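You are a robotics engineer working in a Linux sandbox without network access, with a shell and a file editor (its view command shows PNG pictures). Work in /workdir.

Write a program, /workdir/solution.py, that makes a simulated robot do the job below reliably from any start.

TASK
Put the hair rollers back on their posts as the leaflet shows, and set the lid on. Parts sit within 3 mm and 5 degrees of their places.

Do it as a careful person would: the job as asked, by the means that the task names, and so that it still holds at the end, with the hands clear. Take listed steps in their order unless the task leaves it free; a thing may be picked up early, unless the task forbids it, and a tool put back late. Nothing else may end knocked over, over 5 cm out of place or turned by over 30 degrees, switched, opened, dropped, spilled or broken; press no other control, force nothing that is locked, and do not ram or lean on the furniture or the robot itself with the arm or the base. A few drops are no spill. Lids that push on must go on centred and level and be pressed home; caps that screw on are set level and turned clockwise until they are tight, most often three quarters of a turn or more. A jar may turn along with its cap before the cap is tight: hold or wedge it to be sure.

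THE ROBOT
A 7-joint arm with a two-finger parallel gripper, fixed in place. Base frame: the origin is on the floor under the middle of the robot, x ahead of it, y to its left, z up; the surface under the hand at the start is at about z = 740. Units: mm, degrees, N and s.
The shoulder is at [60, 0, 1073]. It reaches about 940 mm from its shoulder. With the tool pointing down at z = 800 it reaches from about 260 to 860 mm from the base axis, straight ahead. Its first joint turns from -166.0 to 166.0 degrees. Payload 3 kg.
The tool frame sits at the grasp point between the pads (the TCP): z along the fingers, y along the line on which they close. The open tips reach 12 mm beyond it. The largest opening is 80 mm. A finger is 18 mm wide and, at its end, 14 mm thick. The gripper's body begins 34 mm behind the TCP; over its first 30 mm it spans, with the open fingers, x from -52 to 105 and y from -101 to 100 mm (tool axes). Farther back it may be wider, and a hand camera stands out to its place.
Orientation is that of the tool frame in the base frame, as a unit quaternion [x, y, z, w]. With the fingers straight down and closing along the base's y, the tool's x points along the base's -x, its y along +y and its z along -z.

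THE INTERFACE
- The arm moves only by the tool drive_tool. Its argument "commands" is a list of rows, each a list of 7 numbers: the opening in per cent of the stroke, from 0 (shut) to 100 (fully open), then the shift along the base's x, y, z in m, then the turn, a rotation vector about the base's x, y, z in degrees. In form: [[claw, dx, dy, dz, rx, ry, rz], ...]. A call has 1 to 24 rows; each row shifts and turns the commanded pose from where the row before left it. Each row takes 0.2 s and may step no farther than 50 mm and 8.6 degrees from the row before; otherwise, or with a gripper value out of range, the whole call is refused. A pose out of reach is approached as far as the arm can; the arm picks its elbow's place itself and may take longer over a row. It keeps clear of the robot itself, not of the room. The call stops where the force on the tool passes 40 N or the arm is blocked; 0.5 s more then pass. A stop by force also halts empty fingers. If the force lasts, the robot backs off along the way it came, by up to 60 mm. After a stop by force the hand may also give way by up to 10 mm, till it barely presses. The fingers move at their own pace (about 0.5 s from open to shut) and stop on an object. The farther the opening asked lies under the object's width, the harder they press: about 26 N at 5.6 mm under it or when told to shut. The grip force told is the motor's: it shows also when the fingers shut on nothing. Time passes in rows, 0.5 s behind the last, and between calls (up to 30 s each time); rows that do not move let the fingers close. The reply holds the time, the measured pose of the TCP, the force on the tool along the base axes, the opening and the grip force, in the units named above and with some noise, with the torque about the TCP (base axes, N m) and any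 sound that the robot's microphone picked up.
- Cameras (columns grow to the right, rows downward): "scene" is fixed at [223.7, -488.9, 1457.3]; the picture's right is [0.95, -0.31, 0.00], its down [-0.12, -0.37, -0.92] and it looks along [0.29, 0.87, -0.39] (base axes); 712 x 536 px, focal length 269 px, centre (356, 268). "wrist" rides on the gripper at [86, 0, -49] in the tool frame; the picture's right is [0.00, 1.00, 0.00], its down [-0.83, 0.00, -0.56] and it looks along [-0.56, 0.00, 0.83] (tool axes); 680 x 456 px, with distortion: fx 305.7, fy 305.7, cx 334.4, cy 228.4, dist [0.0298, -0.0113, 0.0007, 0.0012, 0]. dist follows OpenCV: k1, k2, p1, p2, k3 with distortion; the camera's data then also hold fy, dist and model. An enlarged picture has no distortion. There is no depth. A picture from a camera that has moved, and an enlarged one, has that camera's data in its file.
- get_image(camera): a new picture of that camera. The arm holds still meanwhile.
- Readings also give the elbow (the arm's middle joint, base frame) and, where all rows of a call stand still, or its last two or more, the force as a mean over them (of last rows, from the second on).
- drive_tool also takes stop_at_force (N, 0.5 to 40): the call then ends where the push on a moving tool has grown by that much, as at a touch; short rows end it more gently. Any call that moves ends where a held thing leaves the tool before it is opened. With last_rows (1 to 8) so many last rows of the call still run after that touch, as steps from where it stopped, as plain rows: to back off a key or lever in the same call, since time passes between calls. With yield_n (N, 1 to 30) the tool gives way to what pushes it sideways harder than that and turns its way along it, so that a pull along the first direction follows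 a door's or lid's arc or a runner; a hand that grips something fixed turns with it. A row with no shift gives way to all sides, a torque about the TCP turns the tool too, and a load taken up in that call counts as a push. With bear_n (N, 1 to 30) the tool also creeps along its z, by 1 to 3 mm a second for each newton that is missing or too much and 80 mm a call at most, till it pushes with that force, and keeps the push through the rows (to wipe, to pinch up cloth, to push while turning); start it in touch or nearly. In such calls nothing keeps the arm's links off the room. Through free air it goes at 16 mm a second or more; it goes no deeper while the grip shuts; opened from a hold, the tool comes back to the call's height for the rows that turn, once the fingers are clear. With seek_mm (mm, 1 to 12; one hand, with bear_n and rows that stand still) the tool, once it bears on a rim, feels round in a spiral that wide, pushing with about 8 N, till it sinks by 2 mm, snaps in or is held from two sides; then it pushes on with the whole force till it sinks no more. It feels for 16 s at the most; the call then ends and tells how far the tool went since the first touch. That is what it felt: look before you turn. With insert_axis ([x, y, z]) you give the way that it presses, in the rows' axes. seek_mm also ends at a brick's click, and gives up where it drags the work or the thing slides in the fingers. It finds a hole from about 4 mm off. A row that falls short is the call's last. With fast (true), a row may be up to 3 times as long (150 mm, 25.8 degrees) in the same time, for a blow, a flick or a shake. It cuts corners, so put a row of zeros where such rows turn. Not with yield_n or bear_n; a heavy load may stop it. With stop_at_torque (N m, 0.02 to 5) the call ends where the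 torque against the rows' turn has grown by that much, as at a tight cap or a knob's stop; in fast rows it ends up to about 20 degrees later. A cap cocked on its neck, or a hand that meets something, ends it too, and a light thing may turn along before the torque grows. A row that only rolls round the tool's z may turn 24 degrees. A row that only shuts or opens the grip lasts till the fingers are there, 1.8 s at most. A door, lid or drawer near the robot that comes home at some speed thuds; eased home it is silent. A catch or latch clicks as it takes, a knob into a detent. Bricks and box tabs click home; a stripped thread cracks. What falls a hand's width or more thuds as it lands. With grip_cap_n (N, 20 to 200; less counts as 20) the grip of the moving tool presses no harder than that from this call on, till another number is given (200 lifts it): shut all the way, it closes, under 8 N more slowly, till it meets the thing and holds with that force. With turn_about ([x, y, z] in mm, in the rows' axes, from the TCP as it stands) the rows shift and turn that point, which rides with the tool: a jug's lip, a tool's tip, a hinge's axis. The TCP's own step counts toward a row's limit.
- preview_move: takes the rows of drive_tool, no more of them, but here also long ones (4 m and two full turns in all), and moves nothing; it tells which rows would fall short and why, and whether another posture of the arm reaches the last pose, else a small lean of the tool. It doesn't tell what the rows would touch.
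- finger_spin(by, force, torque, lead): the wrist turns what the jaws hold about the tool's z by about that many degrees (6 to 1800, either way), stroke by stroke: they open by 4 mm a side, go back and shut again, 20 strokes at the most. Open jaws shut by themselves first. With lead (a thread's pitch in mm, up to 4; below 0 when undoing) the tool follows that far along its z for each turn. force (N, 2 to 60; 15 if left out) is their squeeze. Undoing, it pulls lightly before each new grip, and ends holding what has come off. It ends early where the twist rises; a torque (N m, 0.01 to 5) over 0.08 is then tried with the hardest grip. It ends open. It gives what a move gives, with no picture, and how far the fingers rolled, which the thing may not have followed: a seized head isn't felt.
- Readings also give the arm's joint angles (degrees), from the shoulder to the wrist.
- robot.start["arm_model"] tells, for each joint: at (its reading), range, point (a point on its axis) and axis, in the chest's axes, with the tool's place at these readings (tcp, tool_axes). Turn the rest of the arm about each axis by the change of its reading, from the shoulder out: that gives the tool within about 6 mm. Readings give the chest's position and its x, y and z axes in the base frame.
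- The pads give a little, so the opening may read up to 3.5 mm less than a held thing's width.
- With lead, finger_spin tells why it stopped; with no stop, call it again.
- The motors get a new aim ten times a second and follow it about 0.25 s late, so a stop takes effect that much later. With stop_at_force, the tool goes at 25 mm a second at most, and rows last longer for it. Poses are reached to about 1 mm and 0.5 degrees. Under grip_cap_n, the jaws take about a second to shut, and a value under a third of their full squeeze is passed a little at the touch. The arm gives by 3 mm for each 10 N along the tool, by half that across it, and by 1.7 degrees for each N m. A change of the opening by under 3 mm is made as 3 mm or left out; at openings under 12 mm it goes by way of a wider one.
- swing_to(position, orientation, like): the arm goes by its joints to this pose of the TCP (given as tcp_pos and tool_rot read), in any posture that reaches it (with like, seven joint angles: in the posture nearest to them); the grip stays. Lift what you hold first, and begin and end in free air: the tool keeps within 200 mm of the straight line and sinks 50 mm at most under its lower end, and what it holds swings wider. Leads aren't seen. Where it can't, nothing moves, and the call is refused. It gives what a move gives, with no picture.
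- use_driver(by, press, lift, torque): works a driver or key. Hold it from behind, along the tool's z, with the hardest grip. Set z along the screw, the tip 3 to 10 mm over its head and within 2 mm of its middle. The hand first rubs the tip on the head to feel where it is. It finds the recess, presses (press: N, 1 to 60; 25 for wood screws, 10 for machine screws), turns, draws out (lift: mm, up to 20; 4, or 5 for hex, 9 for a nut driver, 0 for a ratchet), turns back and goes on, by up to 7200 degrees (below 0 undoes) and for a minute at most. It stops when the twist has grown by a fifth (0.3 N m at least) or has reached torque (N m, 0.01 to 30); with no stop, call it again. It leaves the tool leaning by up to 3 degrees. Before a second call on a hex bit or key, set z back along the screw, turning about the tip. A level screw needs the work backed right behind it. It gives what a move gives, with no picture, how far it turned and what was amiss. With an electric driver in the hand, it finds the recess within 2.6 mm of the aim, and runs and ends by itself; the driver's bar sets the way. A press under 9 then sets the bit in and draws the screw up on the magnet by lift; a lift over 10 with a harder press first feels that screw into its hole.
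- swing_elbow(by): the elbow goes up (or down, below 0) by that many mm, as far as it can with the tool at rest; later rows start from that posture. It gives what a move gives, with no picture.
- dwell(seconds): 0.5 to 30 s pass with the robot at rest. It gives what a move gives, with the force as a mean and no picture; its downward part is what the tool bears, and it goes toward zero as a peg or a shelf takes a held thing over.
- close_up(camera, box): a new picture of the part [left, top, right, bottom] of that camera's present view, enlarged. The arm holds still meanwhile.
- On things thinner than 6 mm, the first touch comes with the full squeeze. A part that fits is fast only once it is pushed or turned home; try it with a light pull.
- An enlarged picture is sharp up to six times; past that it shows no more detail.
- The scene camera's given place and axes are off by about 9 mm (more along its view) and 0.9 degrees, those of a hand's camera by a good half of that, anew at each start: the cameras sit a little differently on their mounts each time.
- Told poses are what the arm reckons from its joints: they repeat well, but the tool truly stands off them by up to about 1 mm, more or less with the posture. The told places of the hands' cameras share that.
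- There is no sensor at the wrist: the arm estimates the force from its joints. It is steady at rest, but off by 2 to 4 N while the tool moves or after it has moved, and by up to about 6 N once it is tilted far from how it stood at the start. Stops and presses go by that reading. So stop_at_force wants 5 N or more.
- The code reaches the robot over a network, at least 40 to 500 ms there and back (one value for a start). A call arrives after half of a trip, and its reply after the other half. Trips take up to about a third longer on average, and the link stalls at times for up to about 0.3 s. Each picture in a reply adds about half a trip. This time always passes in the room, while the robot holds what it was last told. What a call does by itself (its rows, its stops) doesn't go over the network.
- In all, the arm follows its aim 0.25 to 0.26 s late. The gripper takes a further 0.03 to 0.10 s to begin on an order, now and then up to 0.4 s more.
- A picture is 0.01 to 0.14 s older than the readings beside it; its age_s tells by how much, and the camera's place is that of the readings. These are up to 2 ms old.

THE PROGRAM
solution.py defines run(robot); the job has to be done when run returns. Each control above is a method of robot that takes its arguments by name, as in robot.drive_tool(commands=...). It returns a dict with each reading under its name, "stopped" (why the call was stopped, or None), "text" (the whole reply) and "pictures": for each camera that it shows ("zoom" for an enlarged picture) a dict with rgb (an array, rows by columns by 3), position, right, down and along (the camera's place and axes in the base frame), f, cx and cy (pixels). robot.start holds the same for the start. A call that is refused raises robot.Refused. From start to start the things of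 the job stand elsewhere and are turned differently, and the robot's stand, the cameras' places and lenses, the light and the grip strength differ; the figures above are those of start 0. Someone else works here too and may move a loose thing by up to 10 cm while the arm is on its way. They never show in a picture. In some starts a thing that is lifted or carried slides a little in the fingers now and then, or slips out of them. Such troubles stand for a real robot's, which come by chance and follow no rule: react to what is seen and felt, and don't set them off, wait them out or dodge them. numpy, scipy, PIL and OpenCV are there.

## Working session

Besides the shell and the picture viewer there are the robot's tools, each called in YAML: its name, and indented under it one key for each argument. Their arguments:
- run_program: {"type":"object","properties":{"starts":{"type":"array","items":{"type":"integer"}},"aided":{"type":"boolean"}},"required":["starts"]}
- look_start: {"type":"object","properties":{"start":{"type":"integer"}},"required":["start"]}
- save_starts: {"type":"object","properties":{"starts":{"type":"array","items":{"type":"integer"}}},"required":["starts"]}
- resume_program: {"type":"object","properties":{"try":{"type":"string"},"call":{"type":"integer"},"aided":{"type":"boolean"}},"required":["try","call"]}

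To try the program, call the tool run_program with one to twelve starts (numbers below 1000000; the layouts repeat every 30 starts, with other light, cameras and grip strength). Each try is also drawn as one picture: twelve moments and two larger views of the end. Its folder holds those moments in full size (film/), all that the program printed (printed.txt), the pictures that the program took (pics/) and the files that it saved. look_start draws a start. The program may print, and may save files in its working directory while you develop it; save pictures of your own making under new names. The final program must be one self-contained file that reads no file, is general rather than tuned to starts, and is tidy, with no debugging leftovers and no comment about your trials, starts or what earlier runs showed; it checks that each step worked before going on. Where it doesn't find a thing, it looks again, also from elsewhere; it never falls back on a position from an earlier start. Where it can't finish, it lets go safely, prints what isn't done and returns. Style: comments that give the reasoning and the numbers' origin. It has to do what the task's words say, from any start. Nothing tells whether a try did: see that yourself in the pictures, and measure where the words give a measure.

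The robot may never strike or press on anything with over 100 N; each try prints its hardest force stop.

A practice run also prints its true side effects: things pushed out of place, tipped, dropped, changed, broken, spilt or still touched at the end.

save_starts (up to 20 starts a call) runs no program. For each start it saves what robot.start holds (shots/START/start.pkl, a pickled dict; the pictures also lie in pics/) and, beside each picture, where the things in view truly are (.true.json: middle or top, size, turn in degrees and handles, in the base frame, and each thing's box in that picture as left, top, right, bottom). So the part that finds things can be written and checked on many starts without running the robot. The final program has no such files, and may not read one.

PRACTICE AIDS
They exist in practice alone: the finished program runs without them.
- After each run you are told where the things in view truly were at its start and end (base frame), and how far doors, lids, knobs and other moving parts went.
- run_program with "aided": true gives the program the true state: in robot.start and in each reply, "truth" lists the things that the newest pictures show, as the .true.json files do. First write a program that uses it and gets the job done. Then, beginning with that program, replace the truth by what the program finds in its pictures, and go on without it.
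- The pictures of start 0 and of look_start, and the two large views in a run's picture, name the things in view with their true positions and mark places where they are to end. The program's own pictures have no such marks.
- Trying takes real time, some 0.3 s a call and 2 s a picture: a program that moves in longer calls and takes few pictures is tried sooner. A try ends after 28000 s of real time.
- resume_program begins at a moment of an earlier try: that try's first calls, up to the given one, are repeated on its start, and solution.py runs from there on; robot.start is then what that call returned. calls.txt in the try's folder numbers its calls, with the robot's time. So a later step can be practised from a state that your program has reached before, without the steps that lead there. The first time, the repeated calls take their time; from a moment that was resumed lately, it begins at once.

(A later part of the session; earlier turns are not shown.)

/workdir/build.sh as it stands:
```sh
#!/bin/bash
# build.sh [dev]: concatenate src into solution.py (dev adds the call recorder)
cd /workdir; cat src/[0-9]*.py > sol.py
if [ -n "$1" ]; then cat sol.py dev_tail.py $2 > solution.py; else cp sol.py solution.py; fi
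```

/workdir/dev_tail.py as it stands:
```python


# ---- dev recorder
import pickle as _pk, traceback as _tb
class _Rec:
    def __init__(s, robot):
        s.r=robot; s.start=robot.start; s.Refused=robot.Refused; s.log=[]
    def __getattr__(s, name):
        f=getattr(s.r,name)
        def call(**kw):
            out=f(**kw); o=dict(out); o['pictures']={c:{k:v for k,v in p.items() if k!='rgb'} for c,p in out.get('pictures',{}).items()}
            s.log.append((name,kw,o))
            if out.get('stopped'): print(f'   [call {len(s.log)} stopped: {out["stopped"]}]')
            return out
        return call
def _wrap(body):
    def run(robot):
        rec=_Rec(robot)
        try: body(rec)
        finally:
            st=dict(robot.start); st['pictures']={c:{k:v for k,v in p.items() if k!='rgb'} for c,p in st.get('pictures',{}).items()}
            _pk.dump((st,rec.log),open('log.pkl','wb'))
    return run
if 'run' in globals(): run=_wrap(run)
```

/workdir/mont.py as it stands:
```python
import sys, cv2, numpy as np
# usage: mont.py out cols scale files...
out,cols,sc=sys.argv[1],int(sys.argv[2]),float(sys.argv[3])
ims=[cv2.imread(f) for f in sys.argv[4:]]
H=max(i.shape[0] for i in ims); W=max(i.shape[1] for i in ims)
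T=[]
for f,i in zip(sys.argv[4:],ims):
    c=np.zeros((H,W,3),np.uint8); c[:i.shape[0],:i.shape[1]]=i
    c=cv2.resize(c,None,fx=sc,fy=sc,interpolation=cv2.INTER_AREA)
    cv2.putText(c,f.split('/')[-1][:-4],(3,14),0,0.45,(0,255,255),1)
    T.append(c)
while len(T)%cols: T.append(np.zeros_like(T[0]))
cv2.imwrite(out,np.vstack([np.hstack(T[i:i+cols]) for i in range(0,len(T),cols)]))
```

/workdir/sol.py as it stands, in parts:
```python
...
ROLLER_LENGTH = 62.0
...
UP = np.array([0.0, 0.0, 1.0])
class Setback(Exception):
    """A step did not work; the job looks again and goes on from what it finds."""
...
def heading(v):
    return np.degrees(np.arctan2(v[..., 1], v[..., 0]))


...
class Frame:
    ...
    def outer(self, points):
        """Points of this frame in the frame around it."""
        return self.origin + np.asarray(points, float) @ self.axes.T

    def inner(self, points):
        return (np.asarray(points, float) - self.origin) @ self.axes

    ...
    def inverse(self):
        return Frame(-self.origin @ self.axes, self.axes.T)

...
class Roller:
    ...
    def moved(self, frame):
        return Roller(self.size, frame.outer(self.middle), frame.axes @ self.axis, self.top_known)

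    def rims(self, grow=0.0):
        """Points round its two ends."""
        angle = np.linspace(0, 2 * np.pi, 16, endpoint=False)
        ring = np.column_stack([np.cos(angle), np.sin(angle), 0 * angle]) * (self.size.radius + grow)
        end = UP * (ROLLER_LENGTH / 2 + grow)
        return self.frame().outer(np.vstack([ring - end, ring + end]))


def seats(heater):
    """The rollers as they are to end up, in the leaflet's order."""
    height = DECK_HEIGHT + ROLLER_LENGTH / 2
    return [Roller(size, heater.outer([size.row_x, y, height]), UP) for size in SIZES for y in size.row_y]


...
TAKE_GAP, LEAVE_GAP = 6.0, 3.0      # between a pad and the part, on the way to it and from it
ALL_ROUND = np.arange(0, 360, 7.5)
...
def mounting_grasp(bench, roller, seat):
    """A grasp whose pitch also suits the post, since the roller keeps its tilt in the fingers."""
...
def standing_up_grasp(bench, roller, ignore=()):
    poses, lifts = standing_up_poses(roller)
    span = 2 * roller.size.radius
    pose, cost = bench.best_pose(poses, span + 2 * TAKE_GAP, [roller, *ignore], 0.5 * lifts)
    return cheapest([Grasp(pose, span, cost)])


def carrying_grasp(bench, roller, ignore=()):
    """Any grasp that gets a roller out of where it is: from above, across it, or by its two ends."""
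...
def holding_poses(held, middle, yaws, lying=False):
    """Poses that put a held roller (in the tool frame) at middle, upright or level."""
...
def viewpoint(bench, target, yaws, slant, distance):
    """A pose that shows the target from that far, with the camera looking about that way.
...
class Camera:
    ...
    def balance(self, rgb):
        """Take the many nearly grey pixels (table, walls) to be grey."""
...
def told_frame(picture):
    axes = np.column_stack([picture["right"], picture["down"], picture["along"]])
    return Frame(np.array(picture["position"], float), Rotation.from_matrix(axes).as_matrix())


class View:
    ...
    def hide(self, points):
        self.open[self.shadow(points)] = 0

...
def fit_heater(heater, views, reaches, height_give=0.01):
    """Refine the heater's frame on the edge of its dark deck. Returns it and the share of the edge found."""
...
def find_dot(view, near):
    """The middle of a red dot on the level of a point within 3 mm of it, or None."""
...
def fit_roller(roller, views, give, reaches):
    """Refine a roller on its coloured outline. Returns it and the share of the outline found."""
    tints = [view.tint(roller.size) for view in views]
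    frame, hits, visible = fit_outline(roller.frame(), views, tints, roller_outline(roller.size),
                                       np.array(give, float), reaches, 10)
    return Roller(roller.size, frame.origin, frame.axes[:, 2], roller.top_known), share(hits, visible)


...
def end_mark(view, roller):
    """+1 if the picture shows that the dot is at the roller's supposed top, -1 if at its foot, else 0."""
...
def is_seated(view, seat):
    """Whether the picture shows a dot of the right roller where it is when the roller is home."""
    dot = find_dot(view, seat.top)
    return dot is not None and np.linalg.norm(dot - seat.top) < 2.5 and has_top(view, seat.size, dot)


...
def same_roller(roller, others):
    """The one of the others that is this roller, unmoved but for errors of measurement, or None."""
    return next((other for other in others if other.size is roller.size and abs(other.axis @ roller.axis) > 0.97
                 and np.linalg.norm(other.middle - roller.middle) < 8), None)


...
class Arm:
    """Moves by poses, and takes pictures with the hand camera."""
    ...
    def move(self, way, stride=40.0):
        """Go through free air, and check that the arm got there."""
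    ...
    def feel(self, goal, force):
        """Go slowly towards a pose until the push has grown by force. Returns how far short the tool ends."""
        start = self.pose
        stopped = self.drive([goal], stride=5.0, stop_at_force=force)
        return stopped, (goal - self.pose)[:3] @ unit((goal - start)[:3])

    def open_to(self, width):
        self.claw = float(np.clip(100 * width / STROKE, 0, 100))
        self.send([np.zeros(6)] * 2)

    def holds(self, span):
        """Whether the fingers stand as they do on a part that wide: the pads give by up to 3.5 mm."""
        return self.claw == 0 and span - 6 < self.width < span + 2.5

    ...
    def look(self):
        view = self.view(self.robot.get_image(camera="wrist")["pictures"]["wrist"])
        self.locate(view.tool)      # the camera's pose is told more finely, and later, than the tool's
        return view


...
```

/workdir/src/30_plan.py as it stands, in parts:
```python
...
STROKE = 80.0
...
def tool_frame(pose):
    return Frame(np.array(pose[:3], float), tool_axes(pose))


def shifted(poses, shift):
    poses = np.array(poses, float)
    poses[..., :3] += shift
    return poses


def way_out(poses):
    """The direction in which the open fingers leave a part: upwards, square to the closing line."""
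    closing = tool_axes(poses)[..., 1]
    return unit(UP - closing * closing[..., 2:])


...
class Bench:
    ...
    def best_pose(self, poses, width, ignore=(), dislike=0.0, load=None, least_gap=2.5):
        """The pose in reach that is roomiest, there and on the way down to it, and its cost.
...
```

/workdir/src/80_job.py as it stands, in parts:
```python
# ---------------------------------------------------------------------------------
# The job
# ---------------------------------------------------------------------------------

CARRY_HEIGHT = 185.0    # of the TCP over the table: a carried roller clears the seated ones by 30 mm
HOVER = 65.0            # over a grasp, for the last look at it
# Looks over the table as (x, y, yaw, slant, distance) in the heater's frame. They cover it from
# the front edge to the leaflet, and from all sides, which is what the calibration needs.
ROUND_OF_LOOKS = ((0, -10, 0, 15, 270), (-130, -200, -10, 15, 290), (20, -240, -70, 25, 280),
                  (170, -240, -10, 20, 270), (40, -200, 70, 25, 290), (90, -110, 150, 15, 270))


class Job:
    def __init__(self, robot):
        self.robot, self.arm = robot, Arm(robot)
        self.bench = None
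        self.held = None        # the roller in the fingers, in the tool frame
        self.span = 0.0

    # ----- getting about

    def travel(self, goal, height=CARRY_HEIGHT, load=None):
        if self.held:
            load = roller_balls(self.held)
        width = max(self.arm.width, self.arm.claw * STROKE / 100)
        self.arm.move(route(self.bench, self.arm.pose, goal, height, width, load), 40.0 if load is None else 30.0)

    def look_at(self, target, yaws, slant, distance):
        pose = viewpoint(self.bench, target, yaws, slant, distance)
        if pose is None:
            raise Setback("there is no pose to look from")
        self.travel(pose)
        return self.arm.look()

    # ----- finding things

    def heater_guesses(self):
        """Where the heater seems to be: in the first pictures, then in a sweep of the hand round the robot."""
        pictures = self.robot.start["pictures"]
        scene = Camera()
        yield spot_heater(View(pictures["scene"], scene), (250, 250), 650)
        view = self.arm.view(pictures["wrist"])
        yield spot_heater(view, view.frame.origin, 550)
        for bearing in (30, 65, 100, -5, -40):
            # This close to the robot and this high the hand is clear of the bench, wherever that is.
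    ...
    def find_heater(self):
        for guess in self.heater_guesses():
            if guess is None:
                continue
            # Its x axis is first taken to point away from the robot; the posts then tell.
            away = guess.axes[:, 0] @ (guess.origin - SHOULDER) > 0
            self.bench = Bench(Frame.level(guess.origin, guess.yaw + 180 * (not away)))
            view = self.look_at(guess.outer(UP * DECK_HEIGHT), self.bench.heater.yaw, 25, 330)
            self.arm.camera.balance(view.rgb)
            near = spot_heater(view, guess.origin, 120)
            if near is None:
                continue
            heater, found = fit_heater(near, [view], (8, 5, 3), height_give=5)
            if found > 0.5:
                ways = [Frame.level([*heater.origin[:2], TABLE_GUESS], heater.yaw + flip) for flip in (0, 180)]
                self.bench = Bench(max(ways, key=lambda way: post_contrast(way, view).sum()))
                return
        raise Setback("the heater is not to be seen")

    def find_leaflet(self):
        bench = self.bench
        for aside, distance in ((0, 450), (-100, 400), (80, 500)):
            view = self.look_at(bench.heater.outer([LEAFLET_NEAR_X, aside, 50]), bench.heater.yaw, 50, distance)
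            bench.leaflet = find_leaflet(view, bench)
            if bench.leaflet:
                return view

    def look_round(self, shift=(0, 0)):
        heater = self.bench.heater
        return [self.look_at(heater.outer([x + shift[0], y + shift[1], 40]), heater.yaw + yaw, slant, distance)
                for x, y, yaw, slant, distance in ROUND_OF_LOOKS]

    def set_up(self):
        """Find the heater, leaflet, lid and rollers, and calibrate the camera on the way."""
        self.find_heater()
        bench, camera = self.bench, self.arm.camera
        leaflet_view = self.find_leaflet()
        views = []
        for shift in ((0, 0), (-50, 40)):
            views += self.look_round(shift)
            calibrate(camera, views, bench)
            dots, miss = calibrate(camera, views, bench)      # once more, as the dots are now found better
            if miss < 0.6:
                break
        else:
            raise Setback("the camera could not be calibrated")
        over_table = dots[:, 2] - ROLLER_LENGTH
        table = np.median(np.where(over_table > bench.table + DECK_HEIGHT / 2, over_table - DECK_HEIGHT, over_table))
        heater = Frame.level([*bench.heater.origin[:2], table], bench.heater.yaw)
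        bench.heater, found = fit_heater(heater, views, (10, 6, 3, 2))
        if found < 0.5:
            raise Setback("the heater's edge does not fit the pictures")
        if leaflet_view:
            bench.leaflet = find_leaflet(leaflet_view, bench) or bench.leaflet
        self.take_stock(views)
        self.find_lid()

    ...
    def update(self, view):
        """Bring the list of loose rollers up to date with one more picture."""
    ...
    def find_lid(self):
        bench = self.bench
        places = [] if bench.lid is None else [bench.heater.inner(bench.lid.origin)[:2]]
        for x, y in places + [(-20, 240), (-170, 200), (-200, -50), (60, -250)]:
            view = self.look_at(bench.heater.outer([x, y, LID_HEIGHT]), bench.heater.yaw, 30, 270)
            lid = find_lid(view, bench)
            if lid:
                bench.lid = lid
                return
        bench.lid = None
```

```bash
cd /workdir && git mv 2>/dev/null; mv src/80_job.py src/80_survey.py && python - <<'E'
import re
p='src/80_survey.py'; s=open(p).read()
s=s.replace("# The job\n","# Getting about and finding things\n")
s=s.replace('''HOVER = 65.0            # over a grasp, for the last look at it
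''','')
s=s.replace('''(170, -240, -10, 20, 270), (40, -200, 70, 25, 290), (90, -110, 150, 15, 270))
''','''(170, -240, -10, 20, 270), (40, -200, 70, 25, 290), (90, -110, 150, 15, 270))
# More looks, at the places where only a roller that was dropped or moved gets to.
WIDER_LOOKS = ((-220, 0, 0, 15, 300), (-220, 230, 10, 15, 300), (60, 240, 20, 25, 300), (150, 60, 0, 15, 260),
               (-230, -380, -20, 15, 300), (280, -300, -20, 35, 320), (20, -440, -40, 20, 330))
''')
s=s.replace('''class Job:
    def __init__(self, robot):
        self.robot, self.arm = robot, Arm(robot)
        self.bench = None
        self.held = None        # the roller in the fingers, in the tool frame
        self.span = 0.0

    # ----- getting about
''','''class Survey:
    """Keeps the bench's model true to the pictures."""

    def __init__(self, robot):
        self.robot, self.arm = robot, Arm(robot)
        self.bench = None
        self.held = None        # the roller in the fingers, in the tool frame
''')
s=s.replace('''    # ----- finding things

''','')
s=s.replace('''        pose = viewpoint(self.bench, target, yaws, slant, distance)
        if pose is None:
            raise Setback("there is no pose to look from")
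        self.travel(pose)
        return self.arm.look()
''','''        """A view of the target from about there, or None if the hand can't get there."""
        for farther in (0, 40, -30):
            pose = viewpoint(self.bench, target, yaws, slant, distance + farther)
            if pose is not None:
                self.travel(pose)
                return self.arm.look()
        return None
''')
s=s.replace('''            self.arm.camera.balance(view.rgb)
''','''            if view is None:
                continue
            self.arm.camera.balance(view.rgb)
''')
s=s.replace("bench.leaflet = find_leaflet(view, bench)\n","bench.leaflet = view and find_leaflet(view, bench)\n")
s=s.replace('''    def look_round(self, shift=(0, 0)):
        heater = self.bench.heater
        return [self.look_at(heater.outer([x + shift[0], y + shift[1], 40]), heater.yaw + yaw, slant, distance)
                for x, y, yaw, slant, distance in ROUND_OF_LOOKS]
''','''    def look_round(self, looks, shift=(0, 0)):
        heater = self.bench.heater
        views = [self.look_at(heater.outer([x + shift[0], y + shift[1], 40]), heater.yaw + yaw, slant, distance)
                 for x, y, yaw, slant, distance in looks]
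        return [view for view in views if view]
''')
s=s.replace("self.look_round(shift)","self.look_round(ROUND_OF_LOOKS, shift)")
s=s.replace("lid = find_lid(view, bench)\n","lid = view and find_lid(view, bench)\n")
open(p,'w').write(s)
E
cat > src/85_job.py <<'E'
# ---------------------------------------------------------------------------------
# The job
# ---------------------------------------------------------------------------------

HOVER = 65.0        # over a grasp, for the last look at it
TOUCH = 7.0         # N: just over the error of the force reading


class Job(Survey):
    def __init__(self, robot):
        super().__init__(robot)
        self.span = 0.0     # the width of what the fingers hold

    # ----- taking and leaving a roller

    def take(self, roller, choose):
        """Grip and lift a roller, by the grasp that choose(roller) gives."""
        bench, arm = self.bench, self.arm
        grasp = choose(roller)
        for _ in range(3):
            self.travel(shifted(grasp.pose, HOVER * way_out(grasp.pose)))
            view = arm.look()
            self.update(view)
            roller = same_roller(roller, bench.loose)
            grasp = roller and choose(roller)
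            if not grasp:
                raise Setback("the roller is not where it was, or is shut in")
            above = shifted(grasp.pose, HOVER * way_out(grasp.pose))
            if np.abs(above - arm.pose).max() < 8:
                break
        else:
            raise Setback("the roller does not stay in its place")
        arm.claw = 100 * min(grasp.span + 2 * TAKE_GAP, STROKE) / STROKE
        arm.move([above, shifted(grasp.pose, 45 * way_out(grasp.pose))])
        stopped, short = arm.feel(grasp.pose, TOUCH + 3)
        print("  take", roller.size.name, roller.middle.round(1), roller.axis.round(2), grasp.pose.round(1), "err", (arm.pose - grasp.pose).round(1), stopped)
        if short > 3:
            raise Setback("the fingers met something on the way to a roller")
        arm.open_to(0)
        self.span = grasp.span
        if not arm.holds(self.span):
            raise Setback(f"the fingers closed to {arm.width} mm, not on a roller")
        bench.loose.remove(roller)
        view = arm.look()
        self.held = roller.moved(view.tool.inverse())
        self.check_load(view)
        arm.move([shifted(arm.pose, 40 * way_out(arm.pose))], 15.0)

    def check_load(self, view):
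        fit, found = fit_roller(self.held.moved(view.tool), [view], (5, 5, 5, 8, 8, 0.01), (5, 3, 2))
        fit = fit.moved(view.tool.inverse())
        print("  load", self.arm.width, self.held.middle.round(1), self.held.axis.round(3), "fit", fit.middle.round(1), fit.axis.round(3), round(found, 2))

    def let_go(self, gap):
        arm = self.arm
        arm.open_to(self.span + 2 * gap)
        roller, self.held = self.held.moved(tool_frame(arm.pose)), None
        arm.move([shifted(arm.pose, 30 * way_out(arm.pose))], 10.0)
        return roller

    def set_down(self, find_spot):
        bench, arm = self.bench, self.arm
        self.travel(arm.pose)
        spot = find_spot(bench, self.held, self.span, arm.pose[:3])
        if spot is None:
            raise Setback("there is no room to put a roller down")
        self.travel(shifted(spot.pose, 25 * UP))
        self.check_load(arm.look())
        stopped, short = arm.feel(shifted(spot.pose, -2 * UP), TOUCH)
        print("  down", spot.pose.round(1), stopped, short)
        bench.loose.append(self.let_go(TAKE_GAP))

    def mount(self, number):
        bench, arm = self.bench, self.arm
        seat = seats(bench.heater)[number]
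        pose, _ = bench.best_pose(holding_poses(self.held, seat.middle, ALL_ROUND), self.span + 2 * LEAVE_GAP)
        if pose is None:
            raise Setback("the hand has no room at the post")
        self.travel(shifted(pose, 75 * UP))
        view = arm.look()
        self.check_load(view)
        view.hide(self.held.moved(view.tool).rims(3))
        heater, found = fit_heater(bench.heater, [view], (4, 3, 2))
        print("  heater", bench.heater.inner(heater.origin).round(1), round(heater.yaw - bench.heater.yaw, 2), round(found, 2))
        arm.move([shifted(pose, 58 * UP)])
        stopped, short = arm.feel(shifted(pose, -3 * UP), TOUCH + 3)
        print("  mount", number, pose.round(1), stopped, round(short, 1), arm.force)
        if short > 6:
            raise Setback("the roller does not go down on its post")
        self.let_go(LEAVE_GAP)
        arm.move([shifted(pose, 75 * UP)])
        view = arm.look()
        dot = find_dot(view, seat.top)
        print("  seated", is_seated(view, seat), None if dot is None else (dot - seat.top).round(1))
        bench.filled.add(number)

    def identify(self, roller):
        bench = self.bench
        for end in (1, -1):
            face = roller.middle + end * roller.axis * ROLLER_LENGTH / 2
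            view = self.look_at(face, heading(-end * roller.axis), 45, 190)
            mark = view and end_mark(view, roller)
            print("  end", end, mark)
            if mark:
                roller.axis, roller.top_known = mark * roller.axis, True
                return

    def step(self, number):
        bench = self.bench
        seat = seats(bench.heater)[number]
        rollers = [roller for roller in bench.loose if roller.size is seat.size]
        ready = [(mounting_grasp(bench, roller, seat), roller) for roller in rollers if roller.upright]
        ready = [(grasp.cost, roller) for grasp, roller in ready if grasp]
        if ready:
            self.take(min(ready, key=lambda option: option[0])[1], lambda roller: mounting_grasp(bench, roller, seat))
            return self.mount(number)
        roller = rollers[0]
        if not roller.top_known:
            self.identify(roller)
        if standing_up_grasp(bench, roller):
            self.take(roller, lambda roller: standing_up_grasp(bench, roller))
            self.set_down(spot_to_stand)
        else:
            self.take(roller, lambda roller: carrying_grasp(bench, roller))
            self.set_down(spot_to_lay)


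def run(robot):
    job = Job(robot)
    job.set_up()
    for number in range(13):
        while number not in job.bench.filled:
            job.step(number)
E
./build.sh dev && python -c "import solution"
```

```text
(no output)
```

run_program:
  starts: [2]

```text
start 2: the program crashed; ended at 210 s after 83 calls; force stops 0; side effects: roller large is still touched; picture: runs/009_start2/film.png
truly, at the start (base frame, mm): large hair roller middle [539.0, 210.0, 771.0], turned 102.0 degrees; large hair roller middle [468.0, 25.0, 771.0], turned 125.0 degrees; large hair roller middle [650.0, 178.0, 771.0], turned 92.0 degrees; large hair roller middle [801.0, 142.0, 771.0], turned 91.0 degrees; medium hair roller middle [589.0, 117.0, 771.0], turned 79.0 degrees; medium hair roller middle [696.0, 71.0, 771.0], turned 99.0 degrees; medium hair roller middle [795.0, 281.0, 771.0], turned 107.0 degrees; medium hair roller middle [832.0, 58.0, 755.0], turned 117.0 degrees; small hair roller middle [487.0, 133.0, 771.0], turned 55.0 degrees; small hair roller middle [481.0, 234.0, 771.0], turned 108.0 degrees; small hair roller middle [560.0, 58.0, 771.0], turned 10.0 degrees; small hair roller middle [638.0, 111.0, 771.0], turned 83.0 degrees; small hair roller middle [724.0, 171.0, 752.0], turned -19.0 degrees; clear lid middle [519.0, 613.0, 789.0], turned -1.0 degrees; roller heater middle [635.0, 380.0, 784.0], turned -90.0 degrees
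truly, at the end (base frame, mm): large hair roller middle [586.0, 295.0, 812.0], turned 108.0 degrees; large hair roller middle [585.0, 352.0, 860.0], turned 129.0 degrees; medium hair roller middle [795.0, 281.0, 771.0], turned 107.0 degrees; small hair roller middle [724.0, 171.0, 752.0], turned -19.0 degrees; clear lid middle [519.0, 613.0, 789.0], turned -1.0 degrees; roller heater middle [635.0, 380.0, 784.0], turned -90.0 degrees; leaflet middle [934.0, 380.0, 873.0], turned -90.0 degrees; drying rack middle [680.0, -73.0, 789.0], turned 90.0 degrees
  take large [651.1 175.9 779.2] [0. 0. 1.] [651.1 175.9 802.2  15.    0.    0. ] err [ 0.4  0.5 -0.   0.1  0.1  0.2] None
  load 36.4 [ 0.1 -0.3 23.4] [ 0.004 -0.004 -1.   ] fit [ 0.9 -1.1 23.1] [ 0.02  -0.003 -1.   ] 0.89
  load 36.4 [ 0.1 -0.3 23.4] [ 0.004 -0.004 -1.   ] fit [ 0.7 -1.2 23.4] [-0.001 -0.01  -1.   ] 0.89
  heater [1.1 1.  0. ] 0.01 0.93
   [call 68 stopped: stopped in row 13: the force on the tool changed by as much as was asked; the commanded pose now lies on the row's line, as far along as the tool got]
  mount 0 [ 5.858e+02  2.953e+02  8.417e+02  3.000e+01  2.000e-01 -2.000e-01] stopped in row 13: the force on the tool changed by as much as was asked; the commanded pose now lies on the row's line, as far along as the tool got 4.7 [2.9 0.  1. ]
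  seated False [ 2.2 -1.3  0. ]
  take large [801.7 139.8 779.2] [0. 0. 1.] [801.7 139.8 802.2   7.5   0.    0. ] err [-0.   0.1  0.9 -0.   0.2 -0.1] None
  load 36.9 [-0.5 -0.6 23.5] [ 0.004  0.003 -1.   ] fit [ 0.  -1.1 23.7] [ 0.012  0.011 -1.   ] 0.85
  load 36.9 [-0.5 -0.6 23.5] [ 0.004  0.003 -1.   ] fit [ 0.3 -1.1 23.4] [-0.003  0.005 -1.   ] 0.89
  heater [0.7 1.  0. ] -0.01 0.93
   [call 83 stopped: stopped in row 5: the force on the tool changed by as much as was asked; the commanded pose now lies on the row's line, as far along as the tool got]
  mount 1 [5.852e+02 3.510e+02 8.418e+02 4.500e+01 2.000e-01 2.000e-01] stopped in row 5: the force on the tool changed by as much as was asked; the commanded pose now lies on the row's line, as far along as the tool got 52.5 [1.9 0.2 1.7]
Traceback (most recent call last):
  File "solution.py", line 1545, in run
    try: body(rec)
         ~~~~^^^^^
  File "solution.py", line 1526, in run
    job.step(number)
    ~~~~~~~~^^^^^^^^
  File "solution.py", line 1509, in step
    return self.mount(number)
           ~~~~~~~~~~^^^^^^^^
  File "solution.py", line 1482, in mount
    raise Setback("the roller does not go down on its post")
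<run_path>.Setback: the roller does not go down on its post
```

```bash
cd /workdir && cat runs/009_start2/calls.txt | head -30; ls runs/009_start2/pics; python mont.py v/a.png 3 0.6 $(ls runs/009_start2/pics/*wrist.png | head -9)
```

```text
1 2.5 s drive_tool
2 2.8 s get_image
3 8.7 s drive_tool
4 12.2 s drive_tool
5 12.4 s get_image
6 14.4 s drive_tool
7 15.5 s drive_tool
8 15.7 s get_image
9 18.2 s drive_tool
10 19.3 s drive_tool
11 19.4 s get_image
12 21.5 s drive_tool
13 22.6 s drive_tool
14 22.8 s get_image
15 26.0 s drive_tool
16 27.1 s drive_tool
17 27.2 s get_image
18 33.0 s drive_tool
19 35.5 s drive_tool
20 36.6 s drive_tool
21 36.8 s get_image
22 40.8 s drive_tool
23 41.0 s get_image
24 44.8 s drive_tool
25 45.9 s drive_tool
26 46.1 s get_image
27 51.7 s drive_tool
28 57.1 s drive_tool
29 59.2 s drive_tool
30 60.3 s drive_tool
000_scene.json
000_scene.png
000_wrist.json
000_wrist.png
002_wrist.json
002_wrist.png
006_wrist.json
006_wrist.png
010_wrist.json
010_wrist.png
013_wrist.json
013_wrist.png
017_wrist.json
017_wrist.png
021_wrist.json
021_wrist.png
026_wrist.json
026_wrist.png
029_wrist.json
029_wrist.png
033_wrist.json
033_wrist.png
040_wrist.json
040_wrist.png
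044_wrist.json
044_wrist.png
048_wrist.json
048_wrist.png
051_wrist.json
051_wrist.png
055_wrist.json
055_wrist.png
062_wrist.json
062_wrist.png
066_wrist.json
066_wrist.png
070_wrist.json
070_wrist.png
073_wrist.json
073_wrist.png
077_wrist.json
077_wrist.png
082_wrist.json
082_wrist.png
085_wrist.json
085_wrist.png
092_wrist.json
092_wrist.png
094_wrist.json
094_wrist.png
099_wrist.json
099_wrist.png
102_wrist.json
102_wrist.png
```

View /workdir/v/a.png

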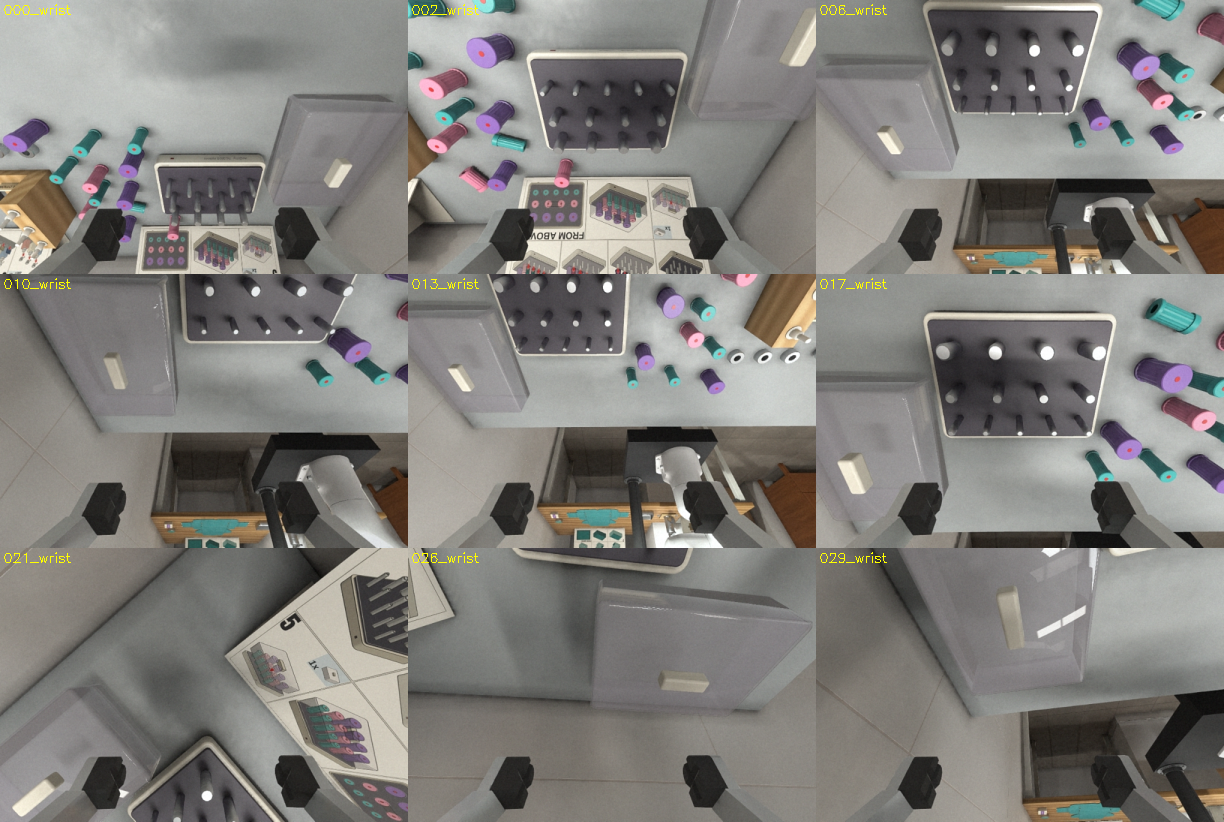

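```bash
cd /workdir && cat > replay.py <<'E'
import pickle, cv2, numpy as np, glob
class End(Exception): pass
def load(run):
    st,log=pickle.load(open(f'runs/{run}/log.pkl','rb'))
    files=sorted(glob.glob(f'runs/{run}/pics/*.png'),key=lambda f:(int(f.split('/')[-1].split('_')[0]),f))
    for c,p in st['pictures'].items():
        p['file']=f'runs/{run}/pics/000_{c}.png'; p['rgb']=cv2.imread(p['file'])[...,::-1].copy()
    files=[f for f in files if '/000_' not in f]
    for nm,k,o in log:
        for c,p in o['pictures'].items(): p['file']=files.pop(0)
    return st,log
def full(p): return dict(p,rgb=cv2.imread(p['file'])[...,::-1].copy())
class Fake:
    Refused=type('Refused',(Exception,),{})
    def __init__(s,run,stop=None): s.run=run; s.start,s.log=load(run); s.n=0; s.stop=stop or len(s.log)
    def __getattr__(s,name):
        def call(**kw):
            if s.n>=s.stop: raise End('log over')
            nm,k,o=s.log[s.n]; s.n+=1
            if nm!=name: raise End(f'call {s.n}: {nm} logged, {name} asked')
            o=dict(o); o['pictures']={c:full(p) for c,p in o['pictures'].items()}
            return o
        return call
def views(run,arm,only=None):
    """all wrist pictures of a run as {call number: View}"""
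    st,log=load(run); out={}
    for n,(nm,k,o) in enumerate(log,1):
        if 'gripper_width' in o: arm.width=o['gripper_width']
        for c,p in o['pictures'].items():
            if only is None or n in only: out[n]=arm.view(full(p)); out[n].file=p['file']
    return out
E
python - <<'E'
from sol import *
import replay
st,log=replay.load('009_start2')
P=np.array(st['tcp_pos']); R=Rotation.from_quat(st['tool_rot'])
arm=Arm(replay.Fake('009_start2'))
for n,(nm,k,o) in enumerate(log,1):
    if nm=='drive_tool':
        C=np.array(k['commands'])
        for r in C: P=P+1000*r[1:4]; R=Rotation.from_rotvec(r[4:],degrees=True)*R
        e=np.array(o['tcp_pos'])-P; er=(Rotation.from_quat(o['tool_rot'])*R.inv()).as_rotvec(degrees=True)
        print(n,len(C),'step',(1000*C[0,1:4]).round(0),'meas-cmd',e.round(1),er.round(1),o['time'],o['stopped'] and 'STOP', np.round(o['joint angles']).astype(int))
        if o['stopped']: P=np.array(o['tcp_pos'])
    else:
        t=told_frame(o['pictures']['wrist'])@arm.mount.inverse()
        print('     pic',(t.origin-P).round(1),(Rotation.from_matrix(t.axes)*R.inv()).as_rotvec(degrees=True).round(1))
    if n>69: break
print(log[2][2]['text'])
E
```

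```text
1 7 step [37.  4. -0.] meas-cmd [ 0.5 -0.5  0.1] [ 0.   0.  -0.1] 2.5 None [ 41  18  -5 100   2  62  35]
     pic [ 0.3 -0.4 -0.1] [-0.  -0.  -0.1]
3 24 step [ 3. -0.  0.] meas-cmd [ 0.3 -0.4  1.2] [0.1 0.3 0.2] 8.7 None [ 24  28  10  85   2  67 -86]
4 14 step [ 3. -0.  0.] meas-cmd [ 0.  -0.4  1.8] [0.2 0.1 0.3] 12.2 None [  20   44   18   56   -7   89 -146]
     pic [ 2.7 -2.   1.6] [0.1 0.2 0.2]
6 5 step [-23.  25.   4.] meas-cmd [-0.7 -0.7  1.9] [ 0.1  0.1 -0. ] 14.4 None [  27   39   21   63   -6   87 -134]
7 2 step [ 3. -1. -0.] meas-cmd [-0.1 -0.7  1.6] [0.2 0.1 0.3] 15.5 None [  27   40   21   62   -7   87 -135]
     pic [ 2.7 -2.2  1.3] [0.1 0.2 0.2]
9 7 step [ 10. -30.  13.] meas-cmd [-0.4 -0.9  2.3] [0.2 0.2 0.4] 18.2 None [  12   28   20   69   -4   93 -150]
10 2 step [ 3. -1. -1.] meas-cmd [-0.9 -0.7  2.1] [0.1 0.2 0.1] 19.3 None [  12   29   19   68   -4   93 -150]
     pic [ 2.1 -2.3  1.8] [0.2 0.3 0.2]
12 6 step [ -5.  18. -32.] meas-cmd [-1.4 -0.1  3.1] [ 0.  0. -0.] 21.5 None [  22   26   16   99  -17   48 -134]
13 2 step [ 3. -2. -1.] meas-cmd [-0.8 -0.7  1.6] [-0.1 -0.2  0.3] 22.6 None [  21   27   16   99  -17   48 -134]
     pic [ 2.2 -1.9  2.2] [-0.1 -0.1  0.3]
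15 12 step [11. 16.  1.] meas-cmd [-1.1 -0.3  1.4] [0.1 0.1 0.1] 26.0 None [  26   65   28   44  -23   46 -186]
16 2 step [ 3. -2.  1.] meas-cmd [-0.9 -0.8  2.1] [ 0.1 -0.2 -0.1] 27.1 None [  26   65   28   44  -23   46 -186]
     pic [ 2.2 -0.6  2.9] [ 0.2 -0.1 -0.1]
18 24 step [-23. -19.   0.] meas-cmd [-1.4  0.2  1.6] [ 0.1  0.2 -0. ] 33.0 None [ 39  56   9  46  -9  78 -86]
19 9 step [-2.  2. -0.] meas-cmd [-1.4  0.3  2.7] [ 0.  -0.1  0.1] 35.5 None [ 37  47   9  64   2  63 -53]
20 2 step [ 4. -1.  0.] meas-cmd [-0.8  0.1  2. ] [ 0.3 -0.2  0.3] 36.6 None [ 37  48   9  63   2  63 -53]
     pic [-0.1 -1.8  1.7] [ 0.2 -0.1  0.2]
22 16 step [-8.  4.  0.] meas-cmd [-0.1 -0.5  3.3] [ 0.3 -0.  -0.2] 40.8 None [  39   51   22   56   -9   79 -113]
     pic [ 2.5 -2.3  3. ] [ 0.2 -0.  -0.2]
24 15 step [ 6. -2.  1.] meas-cmd [-0.3 -0.8  3.1] [-0.  -0.2  0. ] 44.8 None [  29   46   27   68  -21   61 -179]
25 2 step [ 3. -2. -0.] meas-cmd [-0.9 -0.6  3.1] [-0.1 -0.2  0.2] 45.9 None [  29   46   27   67  -21   61 -179]
     pic [2.3 0.  3.4] [-0.2 -0.1  0.1]
27 24 step [-1. -2. -0.] meas-cmd [-1.6 -0.4  2. ] [ 0.4 -0.1 -0.2] 51.7 None [ 45  43   6  66 -14  74 -64]
28 24 step [-1. -2. -0.] meas-cmd [-2.4 -0.4  0.7] [-0.3 -0.3 -0.3] 57.1 None [50 36 -8 78 12 73 39]
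29 7 step [-1. -2. -0.] meas-cmd [-2.7  0.5  0.6] [-0.2 -0.2  0. ] 59.2 None [ 52  32 -12  87  17  66  64]
30 2 step [ 5. -0.  3.] meas-cmd [-2.4  0.5  0.5] [-0.2 -0.2 -0.1] 60.3 None [ 51  32 -12  86  17  66  64]
     pic [-2.   1.4  0.8] [-0.2 -0.2 -0. ]
32 24 step [ 3. -3. -0.] meas-cmd [-1.8  1.2  1. ] [ 0.3 -0.   0.5] 74.8 None [ 38  35   0  80  -8  71 -47]
33 20 step [ 3. -3. -0.] meas-cmd [-0.8 -0.1  1.2] [0.  0.3 0.3] 79.5 None [  19   30   13   93  -15   50 -142]
     pic [ 2.4 -1.5  1.6] [0.  0.4 0.2]
35 19 step [-1.  9. -0.] meas-cmd [-1.5  1.   2. ] [0.  0.  0.4] 84.3 None [ 34  51   7  56   3  68 -58]
36 2 step [ 4. -2. -0.] meas-cmd [-1.7  0.5  1.7] [0.2 0.  0. ] 85.4 None [ 34  51   7  56   4  67 -58]
     pic [-1.1 -1.6  1.5] [0.2 0.  0.1]
38 17 step [-10.   4.   2.] meas-cmd [-1.5  0.8  2.3] [0.4 0.1 0.3] 89.8 None [  38   44   19   65   -4   77 -117]
     pic [ 1.3 -0.9  1.8] [0.4 0.1 0.3]
40 15 step [ 9. -3. -0.] meas-cmd [-1.6  0.5  2.4] [-0.2  0.1  0.1] 93.8 None [  26   48   26   64  -19   62 -184]
41 2 step [ 3. -1. -1.] meas-cmd [-1.9  0.6  2.1] [-0.4 -0.   0.4] 94.9 None [  26   48   26   63  -19   63 -185]
     pic [1.1 1.  2.3] [-0.4  0.1  0.4]
43 24 step [-1. -2. -0.] meas-cmd [-2.3  1.3  0.8] [ 0.3  0.2 -0. ] 100.7 None [ 41  45   4  63 -13  75 -70]
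44 24 step [-1. -2. -0.] meas-cmd [-3.5  1.   0.5] [-0.  -0.4  0.1] 106.1 None [ 45  40 -10  74  13  76  34]
45 7 step [-1. -2. -0.] meas-cmd [-3.5  1.7 -0.3] [-0.3 -0.1  0.4] 108.2 None [ 49  35 -16  83  20  69  58]
46 2 step [ 5. -1.  3.] meas-cmd [-3.7  1.2 -0.5] [ 0.1 -0.4  0.4] 109.3 None [ 49  35 -16  82  20  68  58]
     pic [-3.3  2.3 -0.1] [-0.  -0.4  0.3]
48 24 step [ 2. -6.  1.] meas-cmd [-4.6  1.1  0.5] [0.3 0.  0.4] 140.5 None [ 28  22  -3  98   2  60 -62]
49 23 step [ 2. -6.  1.] meas-cmd [-5.3  1.1  0.5] [-0.1  0.4  0.4] 145.8 None [   8   27    7   86   -3   78 -180]
     pic [-2.5  0.   0.4] [-0.1  0.4  0.3]
51 6 step [25.  6. -2.] meas-cmd [-5.1  0.7  0.8] [-0.2  0.3  0.4] 148.0 None [  11   41    4   68   -6   61 -164]
52 2 step [ 3. -1. -0.] meas-cmd [-5.1  1.2  1.1] [-0.3  0.2  0.7] 149.1 None [  11   42    4   67   -6   61 -164]
     pic [-1.7 -0.3  1.5] [-0.2  0.3  0.6]
54 14 step [-17.  35.  -1.] meas-cmd [-6.   0.5  0.8] [-0.5  0.5  0.3] 153.2 None [  52   56    2   46  -19   67 -122]
55 2 step [ 4. -1.  1.] meas-cmd [-5.4  1.1  0.9] [-0.1  0.5  0.6] 154.3 None [  51   56    2   45  -18   66 -122]
     pic [-2.3 -0.7  1.5] [0.  0.6 0.6]
57 24 step [  1. -13.  -2.] meas-cmd [-4.6  1.   1.4] [0.6 0.  0.4] 164.0 None [ 42  29 -15  96   5  61 -38]
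58 13 step [  1. -13.  -2.] meas-cmd [-4.  -0.2  2. ] [ 0.2 -0.5  0.6] 167.3 None [ 38  30 -22 112  17  42 -10]
     pic [-4.1 -0.1  1.5] [ 0.1 -0.5  0.5]
60 3 step [ 1. -1.  0.] meas-cmd [-4.3 -0.1  1.6] [ 0.3 -0.3  0.6] 171.0 None [ 39  32 -23 112  19  40 -11]
61 10 step [ 0.  0. -5.] meas-cmd [-3.9  0.3  1.5] [ 0.5 -0.2  0.6] 173.7 None [ 37  37 -20 111  22  36 -13]
62 2 step [0. 0. 0.] meas-cmd [-3.8  0.3  1.8] [ 0.1 -0.2  0.6] 175.0 None [ 37  37 -21 111  21  36 -12]
     pic [-4.2  0.3  2. ] [ 0.1 -0.1  0.5]
64 4 step [-0.  0. 13.] meas-cmd [-4.3  0.4  1.5] [ 0.1 -0.2  0.6] 176.8 None [ 38  33 -22 112  19  39 -10]
65 11 step [ 0.  0. 23.] meas-cmd [-4.7 -0.4  1.6] [ 0.4 -0.1  0.4] 179.7 None [ 49  22 -21 115  11  45  -8]
     pic [-5.  -1.1  1.9] [ 0.4 -0.1  0.3]
67 2 step [  1.   2. -17.] meas-cmd [-4.6 -0.4  1.5] [ 0.2 -0.3  0.5] 181.1 None [ 49  24 -20 115  11  43  -8]
68 13 step [-0. -0. -5.] meas-cmd [-3.8 -1.4  6.2] [ 0.3 -0.6  0.5] 184.7 STOP [ 47  30 -18 115  14  37 -10]
69 2 step [0. 0. 0.] meas-cmd [0.1 0.  0. ] [ 0.4 -0.1  0.5] 186.0 None [ 46  30 -17 115  14  38 -10]
70 4 step [ 0. -0. 10.] meas-cmd [-0.1  0.4 -0.1] [ 0.4 -0.1  0.5] 187.5 None [ 47  26 -18 115  12  41  -9]
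time: 8.7
tcp_pos: [644.1, 377.3, 1041.3]
tool_rot: [0.851, -0.522, -0.051, -0.029]
force: [2.8, -0.4, -0.2]
torque: [-0.16, 0.5, 0.07]
gripper_width: 80.1
grasp_force: 0.1
joint angles: [23.6, 27.8, 9.6, 84.7, 2.4, 67.4, -85.7]
elbow: [255.0, 100.0, 1314.9]
joints allow a turn about the tool's z of: [210.0, -130.0]
chest position: [0.1, 0.0, 1072.9]
chest axes: [[1.0, 0.0, -0.0002], [0.0, 1.0, 0.0], [0.0002, 0.0, 1.0]]
```

```bash
cd /workdir && cat > t_mount.py <<'E'
from sol import *
import replay,sys
for run in sys.argv[1:]:
    st,log=replay.load(run)
    rows=[(st,st['pictures']['wrist'])]
    last=st
    for nm,k,o in log:
        if 'tcp_pos' in o: last=o
        if 'wrist' in o['pictures']: rows.append((last,o['pictures']['wrist']))
    A=[];b=[];Rs=[]
    for o,p in rows:
        Rc=told_frame(p).axes; Rt=Rotation.from_quat(o['tool_rot']).as_matrix(); Rs.append(Rotation.from_matrix(Rt.T@Rc))
        A.append(np.hstack([Rc,np.eye(3)])); b.append(np.array(p['position'])-o['tcp_pos'])
    A=np.vstack(A); b=np.concatenate(b); x=np.linalg.lstsq(A,b,rcond=None)[0]
    Rm=Rotation.concatenate(Rs).mean()
    print(run,len(rows),'mount',Rm.apply(x[:3]).round(2),'base offset',x[3:].round(2),'res',np.abs(A@x-b).max().round(2),(A@x-b).std().round(2),Rm.as_matrix().round(4).tolist())
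    x=np.linalg.lstsq(A[:,:3],b,rcond=None)[0]; print('   without',Rm.apply(x).round(2),(A[:,:3]@x-b).std().round(2))
    print('   start',tool_frame([0]*6).origin,(Rotation.from_quat(st['tool_rot']).inv().apply(b[:3])).round(2), st['tcp_pos'], st['arm_model'].get('tcp'))
E
python t_mount.py 009_start2 008_start0 005_start1 008_start17; cat runs/009_start2/pics/000_wrist.json runs/009_start2/pics/002_wrist.json
```

```text
009_start2 26 mount [ 8.607e+01  1.000e-02 -4.909e+01] base offset [ 1.43 -0.57  0.98] res 0.5 0.17 [[0.0001, -0.8269, -0.5624], [1.0, -0.0, 0.0003], [-0.0002, -0.5624, 0.8269]]
   without [ 8.620e+01 -2.000e-02 -5.008e+01] 0.85
   start [0. 0. 0.] [ 84.5   -0.97 -50.1 ] [356.1, 356.5, 1029.1] [356.2, 356.4, -43.8]
008_start0 10 mount [ 8.592e+01 -5.000e-02 -4.842e+01] base offset [-0.25  1.2   1.35] res 0.6 0.21 [[0.0008, -0.8266, -0.5628], [1.0, 0.0013, -0.0004], [0.001, -0.5628, 0.8266]]
   without [ 86.1    0.76 -49.77] 0.53
   start [0. 0. 0.] [ 86.     1.3  -49.83] [344.3, 434.7, 1054.8] [344.6, 434.6, -18.4]
{"position": [271.6, 355.7, 1079.2], "right": [0.0011, 1.0, 0.0006], "down": [0.8271, -0.0012, 0.5621], "along": [0.5621, -0.0001, -0.8271], "f": 305.7, "cx": 334.4, "cy": 228.4, "fy": 305.7, "dist": [0.0298, -0.0113, 0.0007, 0.0012, 0], "model": "radial", "age_s": 0.082}{"position": [494.3, 378.8, 1079.0], "right": [0.0006, 1.0, -0.0], "down": [0.8268, -0.0005, 0.5625], "along": [0.5625, -0.0004, -0.8268], "f": 305.7, "cx": 334.4, "cy": 228.4, "fy": 305.7, "dist": [0.0298, -0.0113, 0.0007, 0.0012, 0], "model": "radial", "age_s": 0.09}Traceback (most recent call last):
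  File "/workdir/t_mount.py", line 4, in <module>
    st,log=replay.load(run)
           ~~~~~~~~~~~^^^^^
  File "/workdir/replay.py", line 9, in load
    for nm,k,o in log:
        ^^^^^^
ValueError: not enough values to unpack (expected 3, got 2)
```

```bash
cd /workdir && python - <<'E'
from sol import *
import pickle
B=[]
for s in range(30):
    st=pickle.load(open(f'shots/{s}/start.pkl','rb')); p=st['pictures']['wrist']
    R=Rotation.from_quat(st['tool_rot']); b=R.inv().apply(np.array(p['position'])-st['tcp_pos'])
    B.append(np.r_[b,R.inv().apply(p['along']),p['f'],p['cx']]); 
B=np.array(B); np.set_printoptions(suppress=True); print(B.round(2)[:12]); print(B.mean(0).round(2),B.std(0).round(2))
E
```

```text
[[ 86.     1.3  -49.83  -0.56  -0.     0.83 305.7  334.4 ]
 [ 86.    -1.1  -49.83  -0.56  -0.     0.83 305.7  334.4 ]
 [ 84.5   -0.97 -50.1   -0.56   0.     0.83 305.7  334.4 ]
 [ 86.6   -1.4  -48.7   -0.56  -0.     0.83 305.7  334.4 ]
 [ 85.    -0.3  -49.5   -0.56  -0.     0.83 305.7  334.4 ]
 [ 86.8    1.23 -49.13  -0.56   0.     0.83 305.7  334.4 ]
 [ 87.     1.37 -50.1   -0.56  -0.     0.83 305.7  334.4 ]
 [ 87.5    0.2  -49.88  -0.56  -0.     0.83 305.7  334.4 ]
 [ 84.6    0.4  -50.    -0.56  -0.     0.83 305.7  334.4 ]
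 [ 86.6   -1.43 -50.    -0.56  -0.     0.83 305.7  334.4 ]
 [ 85.3    1.   -50.    -0.56   0.     0.83 305.7  334.4 ]
 [ 84.8   -0.33 -49.8   -0.56  -0.     0.83 305.7  334.4 ]]
[ 85.71  -0.12 -49.57  -0.56  -0.     0.83 305.7  334.4 ] [1.02 0.94 1.   0.   0.   0.   0.   0.  ]
```

```bash
cd /workdir && grep -n "heater" src/3*.py src/40_view.py src/80_survey.py | grep -v "^.*#" | cut -c1-170
```

```text
src/30_plan.py:130:    def __init__(self, heater):
src/30_plan.py:131:        self.heater = heater
src/30_plan.py:139:        return self.heater.origin[2]
src/30_plan.py:142:        return [seat for number, seat in enumerate(seats(self.heater)) if number in self.filled]
src/30_plan.py:145:        return self.heater @ Frame(np.array([x, y, 0.0]), turn("y", LEAFLET_LEAN))
src/30_plan.py:154:        x, y, _ = self.heater.inner(point)
src/30_plan.py:163:        local = self.heater.inner(points)
src/30_plan.py:175:        rods = [(self.heater.outer([size.row_x, y, POST_HEIGHT / 2]), UP, size.post_radius, POST_HEIGHT)
src/35_grasp.py:96:    spots = bench.heater.outer(lattice(np.arange(TABLE_FRONT_X + 90, 160, 30), np.arange(-330, 241, 30), (20,)))
src/35_grasp.py:135:def lid_seat(heater):
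src/35_grasp.py:136:    return heater @ Frame.level([0, 0, RIM_HEIGHT], 90)
src/35_grasp.py:145:    """A grasp across the handle whose pitch suits both the lid's place and the heater."""
src/35_grasp.py:148:        (pose, take), (_, leave) = handle_pose(bench, lid, (pitch,)), handle_pose(bench, lid_seat(bench.heater), (pitch,))
src/35_grasp.py:157:    shifts = lattice(np.arange(-180, 1, 20), np.arange(-60, 1, 15), (0,)) @ bench.heater.axes.T
src/35_grasp.py:162:        over_edge = bench.heater.inner(goal.outer(edge))[:, 0].min() < TABLE_FRONT_X + 10
src/40_view.py:206:def spot_heater(view, centre, half):
src/40_view.py:232:def fit_heater(heater, views, reaches, height_give=0.01):
src/40_view.py:233:    """Refine the heater's frame on the edge of its dark deck. Returns it and the share of the edge found."""
src/40_view.py:237:    heater, hits, visible = fit_outline(heater, views, darkness, outline, give, reaches, 25)
src/40_view.py:238:    return heater, share(hits, visible)
src/40_view.py:241:def post_contrast(heater, view, numbers=range(13)):
src/40_view.py:243:    tips = [seat.foot + UP * (POST_HEIGHT - DECK_HEIGHT) for seat in seats(heater)]
src/40_view.py:244:    deck = view.sample(view.grey, heater.outer(lattice((-27, 24), (-100, -56, 0, 56, 100), (DECK_HEIGHT,))))
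src/40_view.py:285:    grid = level_grid(bench.heater.outer([30, -60, foot_level + ROLLER_LENGTH]), 520, 1.5)
src/40_view.py:358:            over_heater = (np.abs(bench.heater.inner(middle)[:2]) < HEATER_HALF).all()
src/40_view.py:359:            if over_heater == (floor > 0):
src/40_view.py:397:            on_heater = (np.abs(bench.heater.inner(roller.top)[:2]) < DECK_HALF).all()
src/40_view.py:398:            if on_heater != (roller.top[2] > bench.table + ROLLER_LENGTH + 10):
src/40_view.py:458:    """The leaflet's frame, searched for behind the heater, or None."""
src/80_survey.py:38:    def heater_guesses(self):
src/80_survey.py:39:        """Where the heater seems to be: in the first pictures, then in a sweep of the hand round the robot."""
src/80_survey.py:42:        yield spot_heater(View(pictures["scene"], scene), (250, 250), 650)
src/80_survey.py:44:        yield spot_heater(view, view.frame.origin, 550)
src/80_survey.py:50:            yield spot_heater(view, view.frame.origin, 550)
src/80_survey.py:52:    def find_heater(self):
src/80_survey.py:53:        for guess in self.heater_guesses():
src/80_survey.py:59:            view = self.look_at(guess.outer(UP * DECK_HEIGHT), self.bench.heater.yaw, 25, 330)
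src/80_survey.py:63:            near = spot_heater(view, guess.origin, 120)
src/80_survey.py:66:            heater, found = fit_heater(near, [view], (8, 5, 3), height_give=5)
src/80_survey.py:68:                ways = [Frame.level([*heater.origin[:2], TABLE_GUESS], heater.yaw + flip) for flip in (0, 180)]
src/80_survey.py:71:        raise Setback("the heater is not to be seen")
src/80_survey.py:76:            view = self.look_at(bench.heater.outer([LEAFLET_NEAR_X, aside, 50]), bench.heater.yaw, 50, distance)
src/80_survey.py:82:        heater = self.bench.heater
src/80_survey.py:83:        views = [self.look_at(heater.outer([x + shift[0], y + shift[1], 40]), heater.yaw + yaw, slant, distance)
src/80_survey.py:88:        """Find the heater, leaflet, lid and rollers, and calibrate the camera on the way."""
src/80_survey.py:89:        self.find_heater()
src/80_survey.py:103:        heater = Frame.level([*bench.heater.origin[:2], table], bench.heater.yaw)
src/80_survey.py:104:        bench.heater, found = fit_heater(heater, views, (10, 6, 3, 2))
src/80_survey.py:106:            raise Setback("the heater's edge does not fit the pictures")
src/80_survey.py:115:        bench.filled = {number for number, seat in enumerate(seats(bench.heater))
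src/80_survey.py:139:        places = [] if bench.lid is None else [bench.heater.inner(bench.lid.origin)[:2]]
src/80_survey.py:141:            view = self.look_at(bench.heater.outer([x, y, LID_HEIGHT]), bench.heater.yaw, 30, 270)
```

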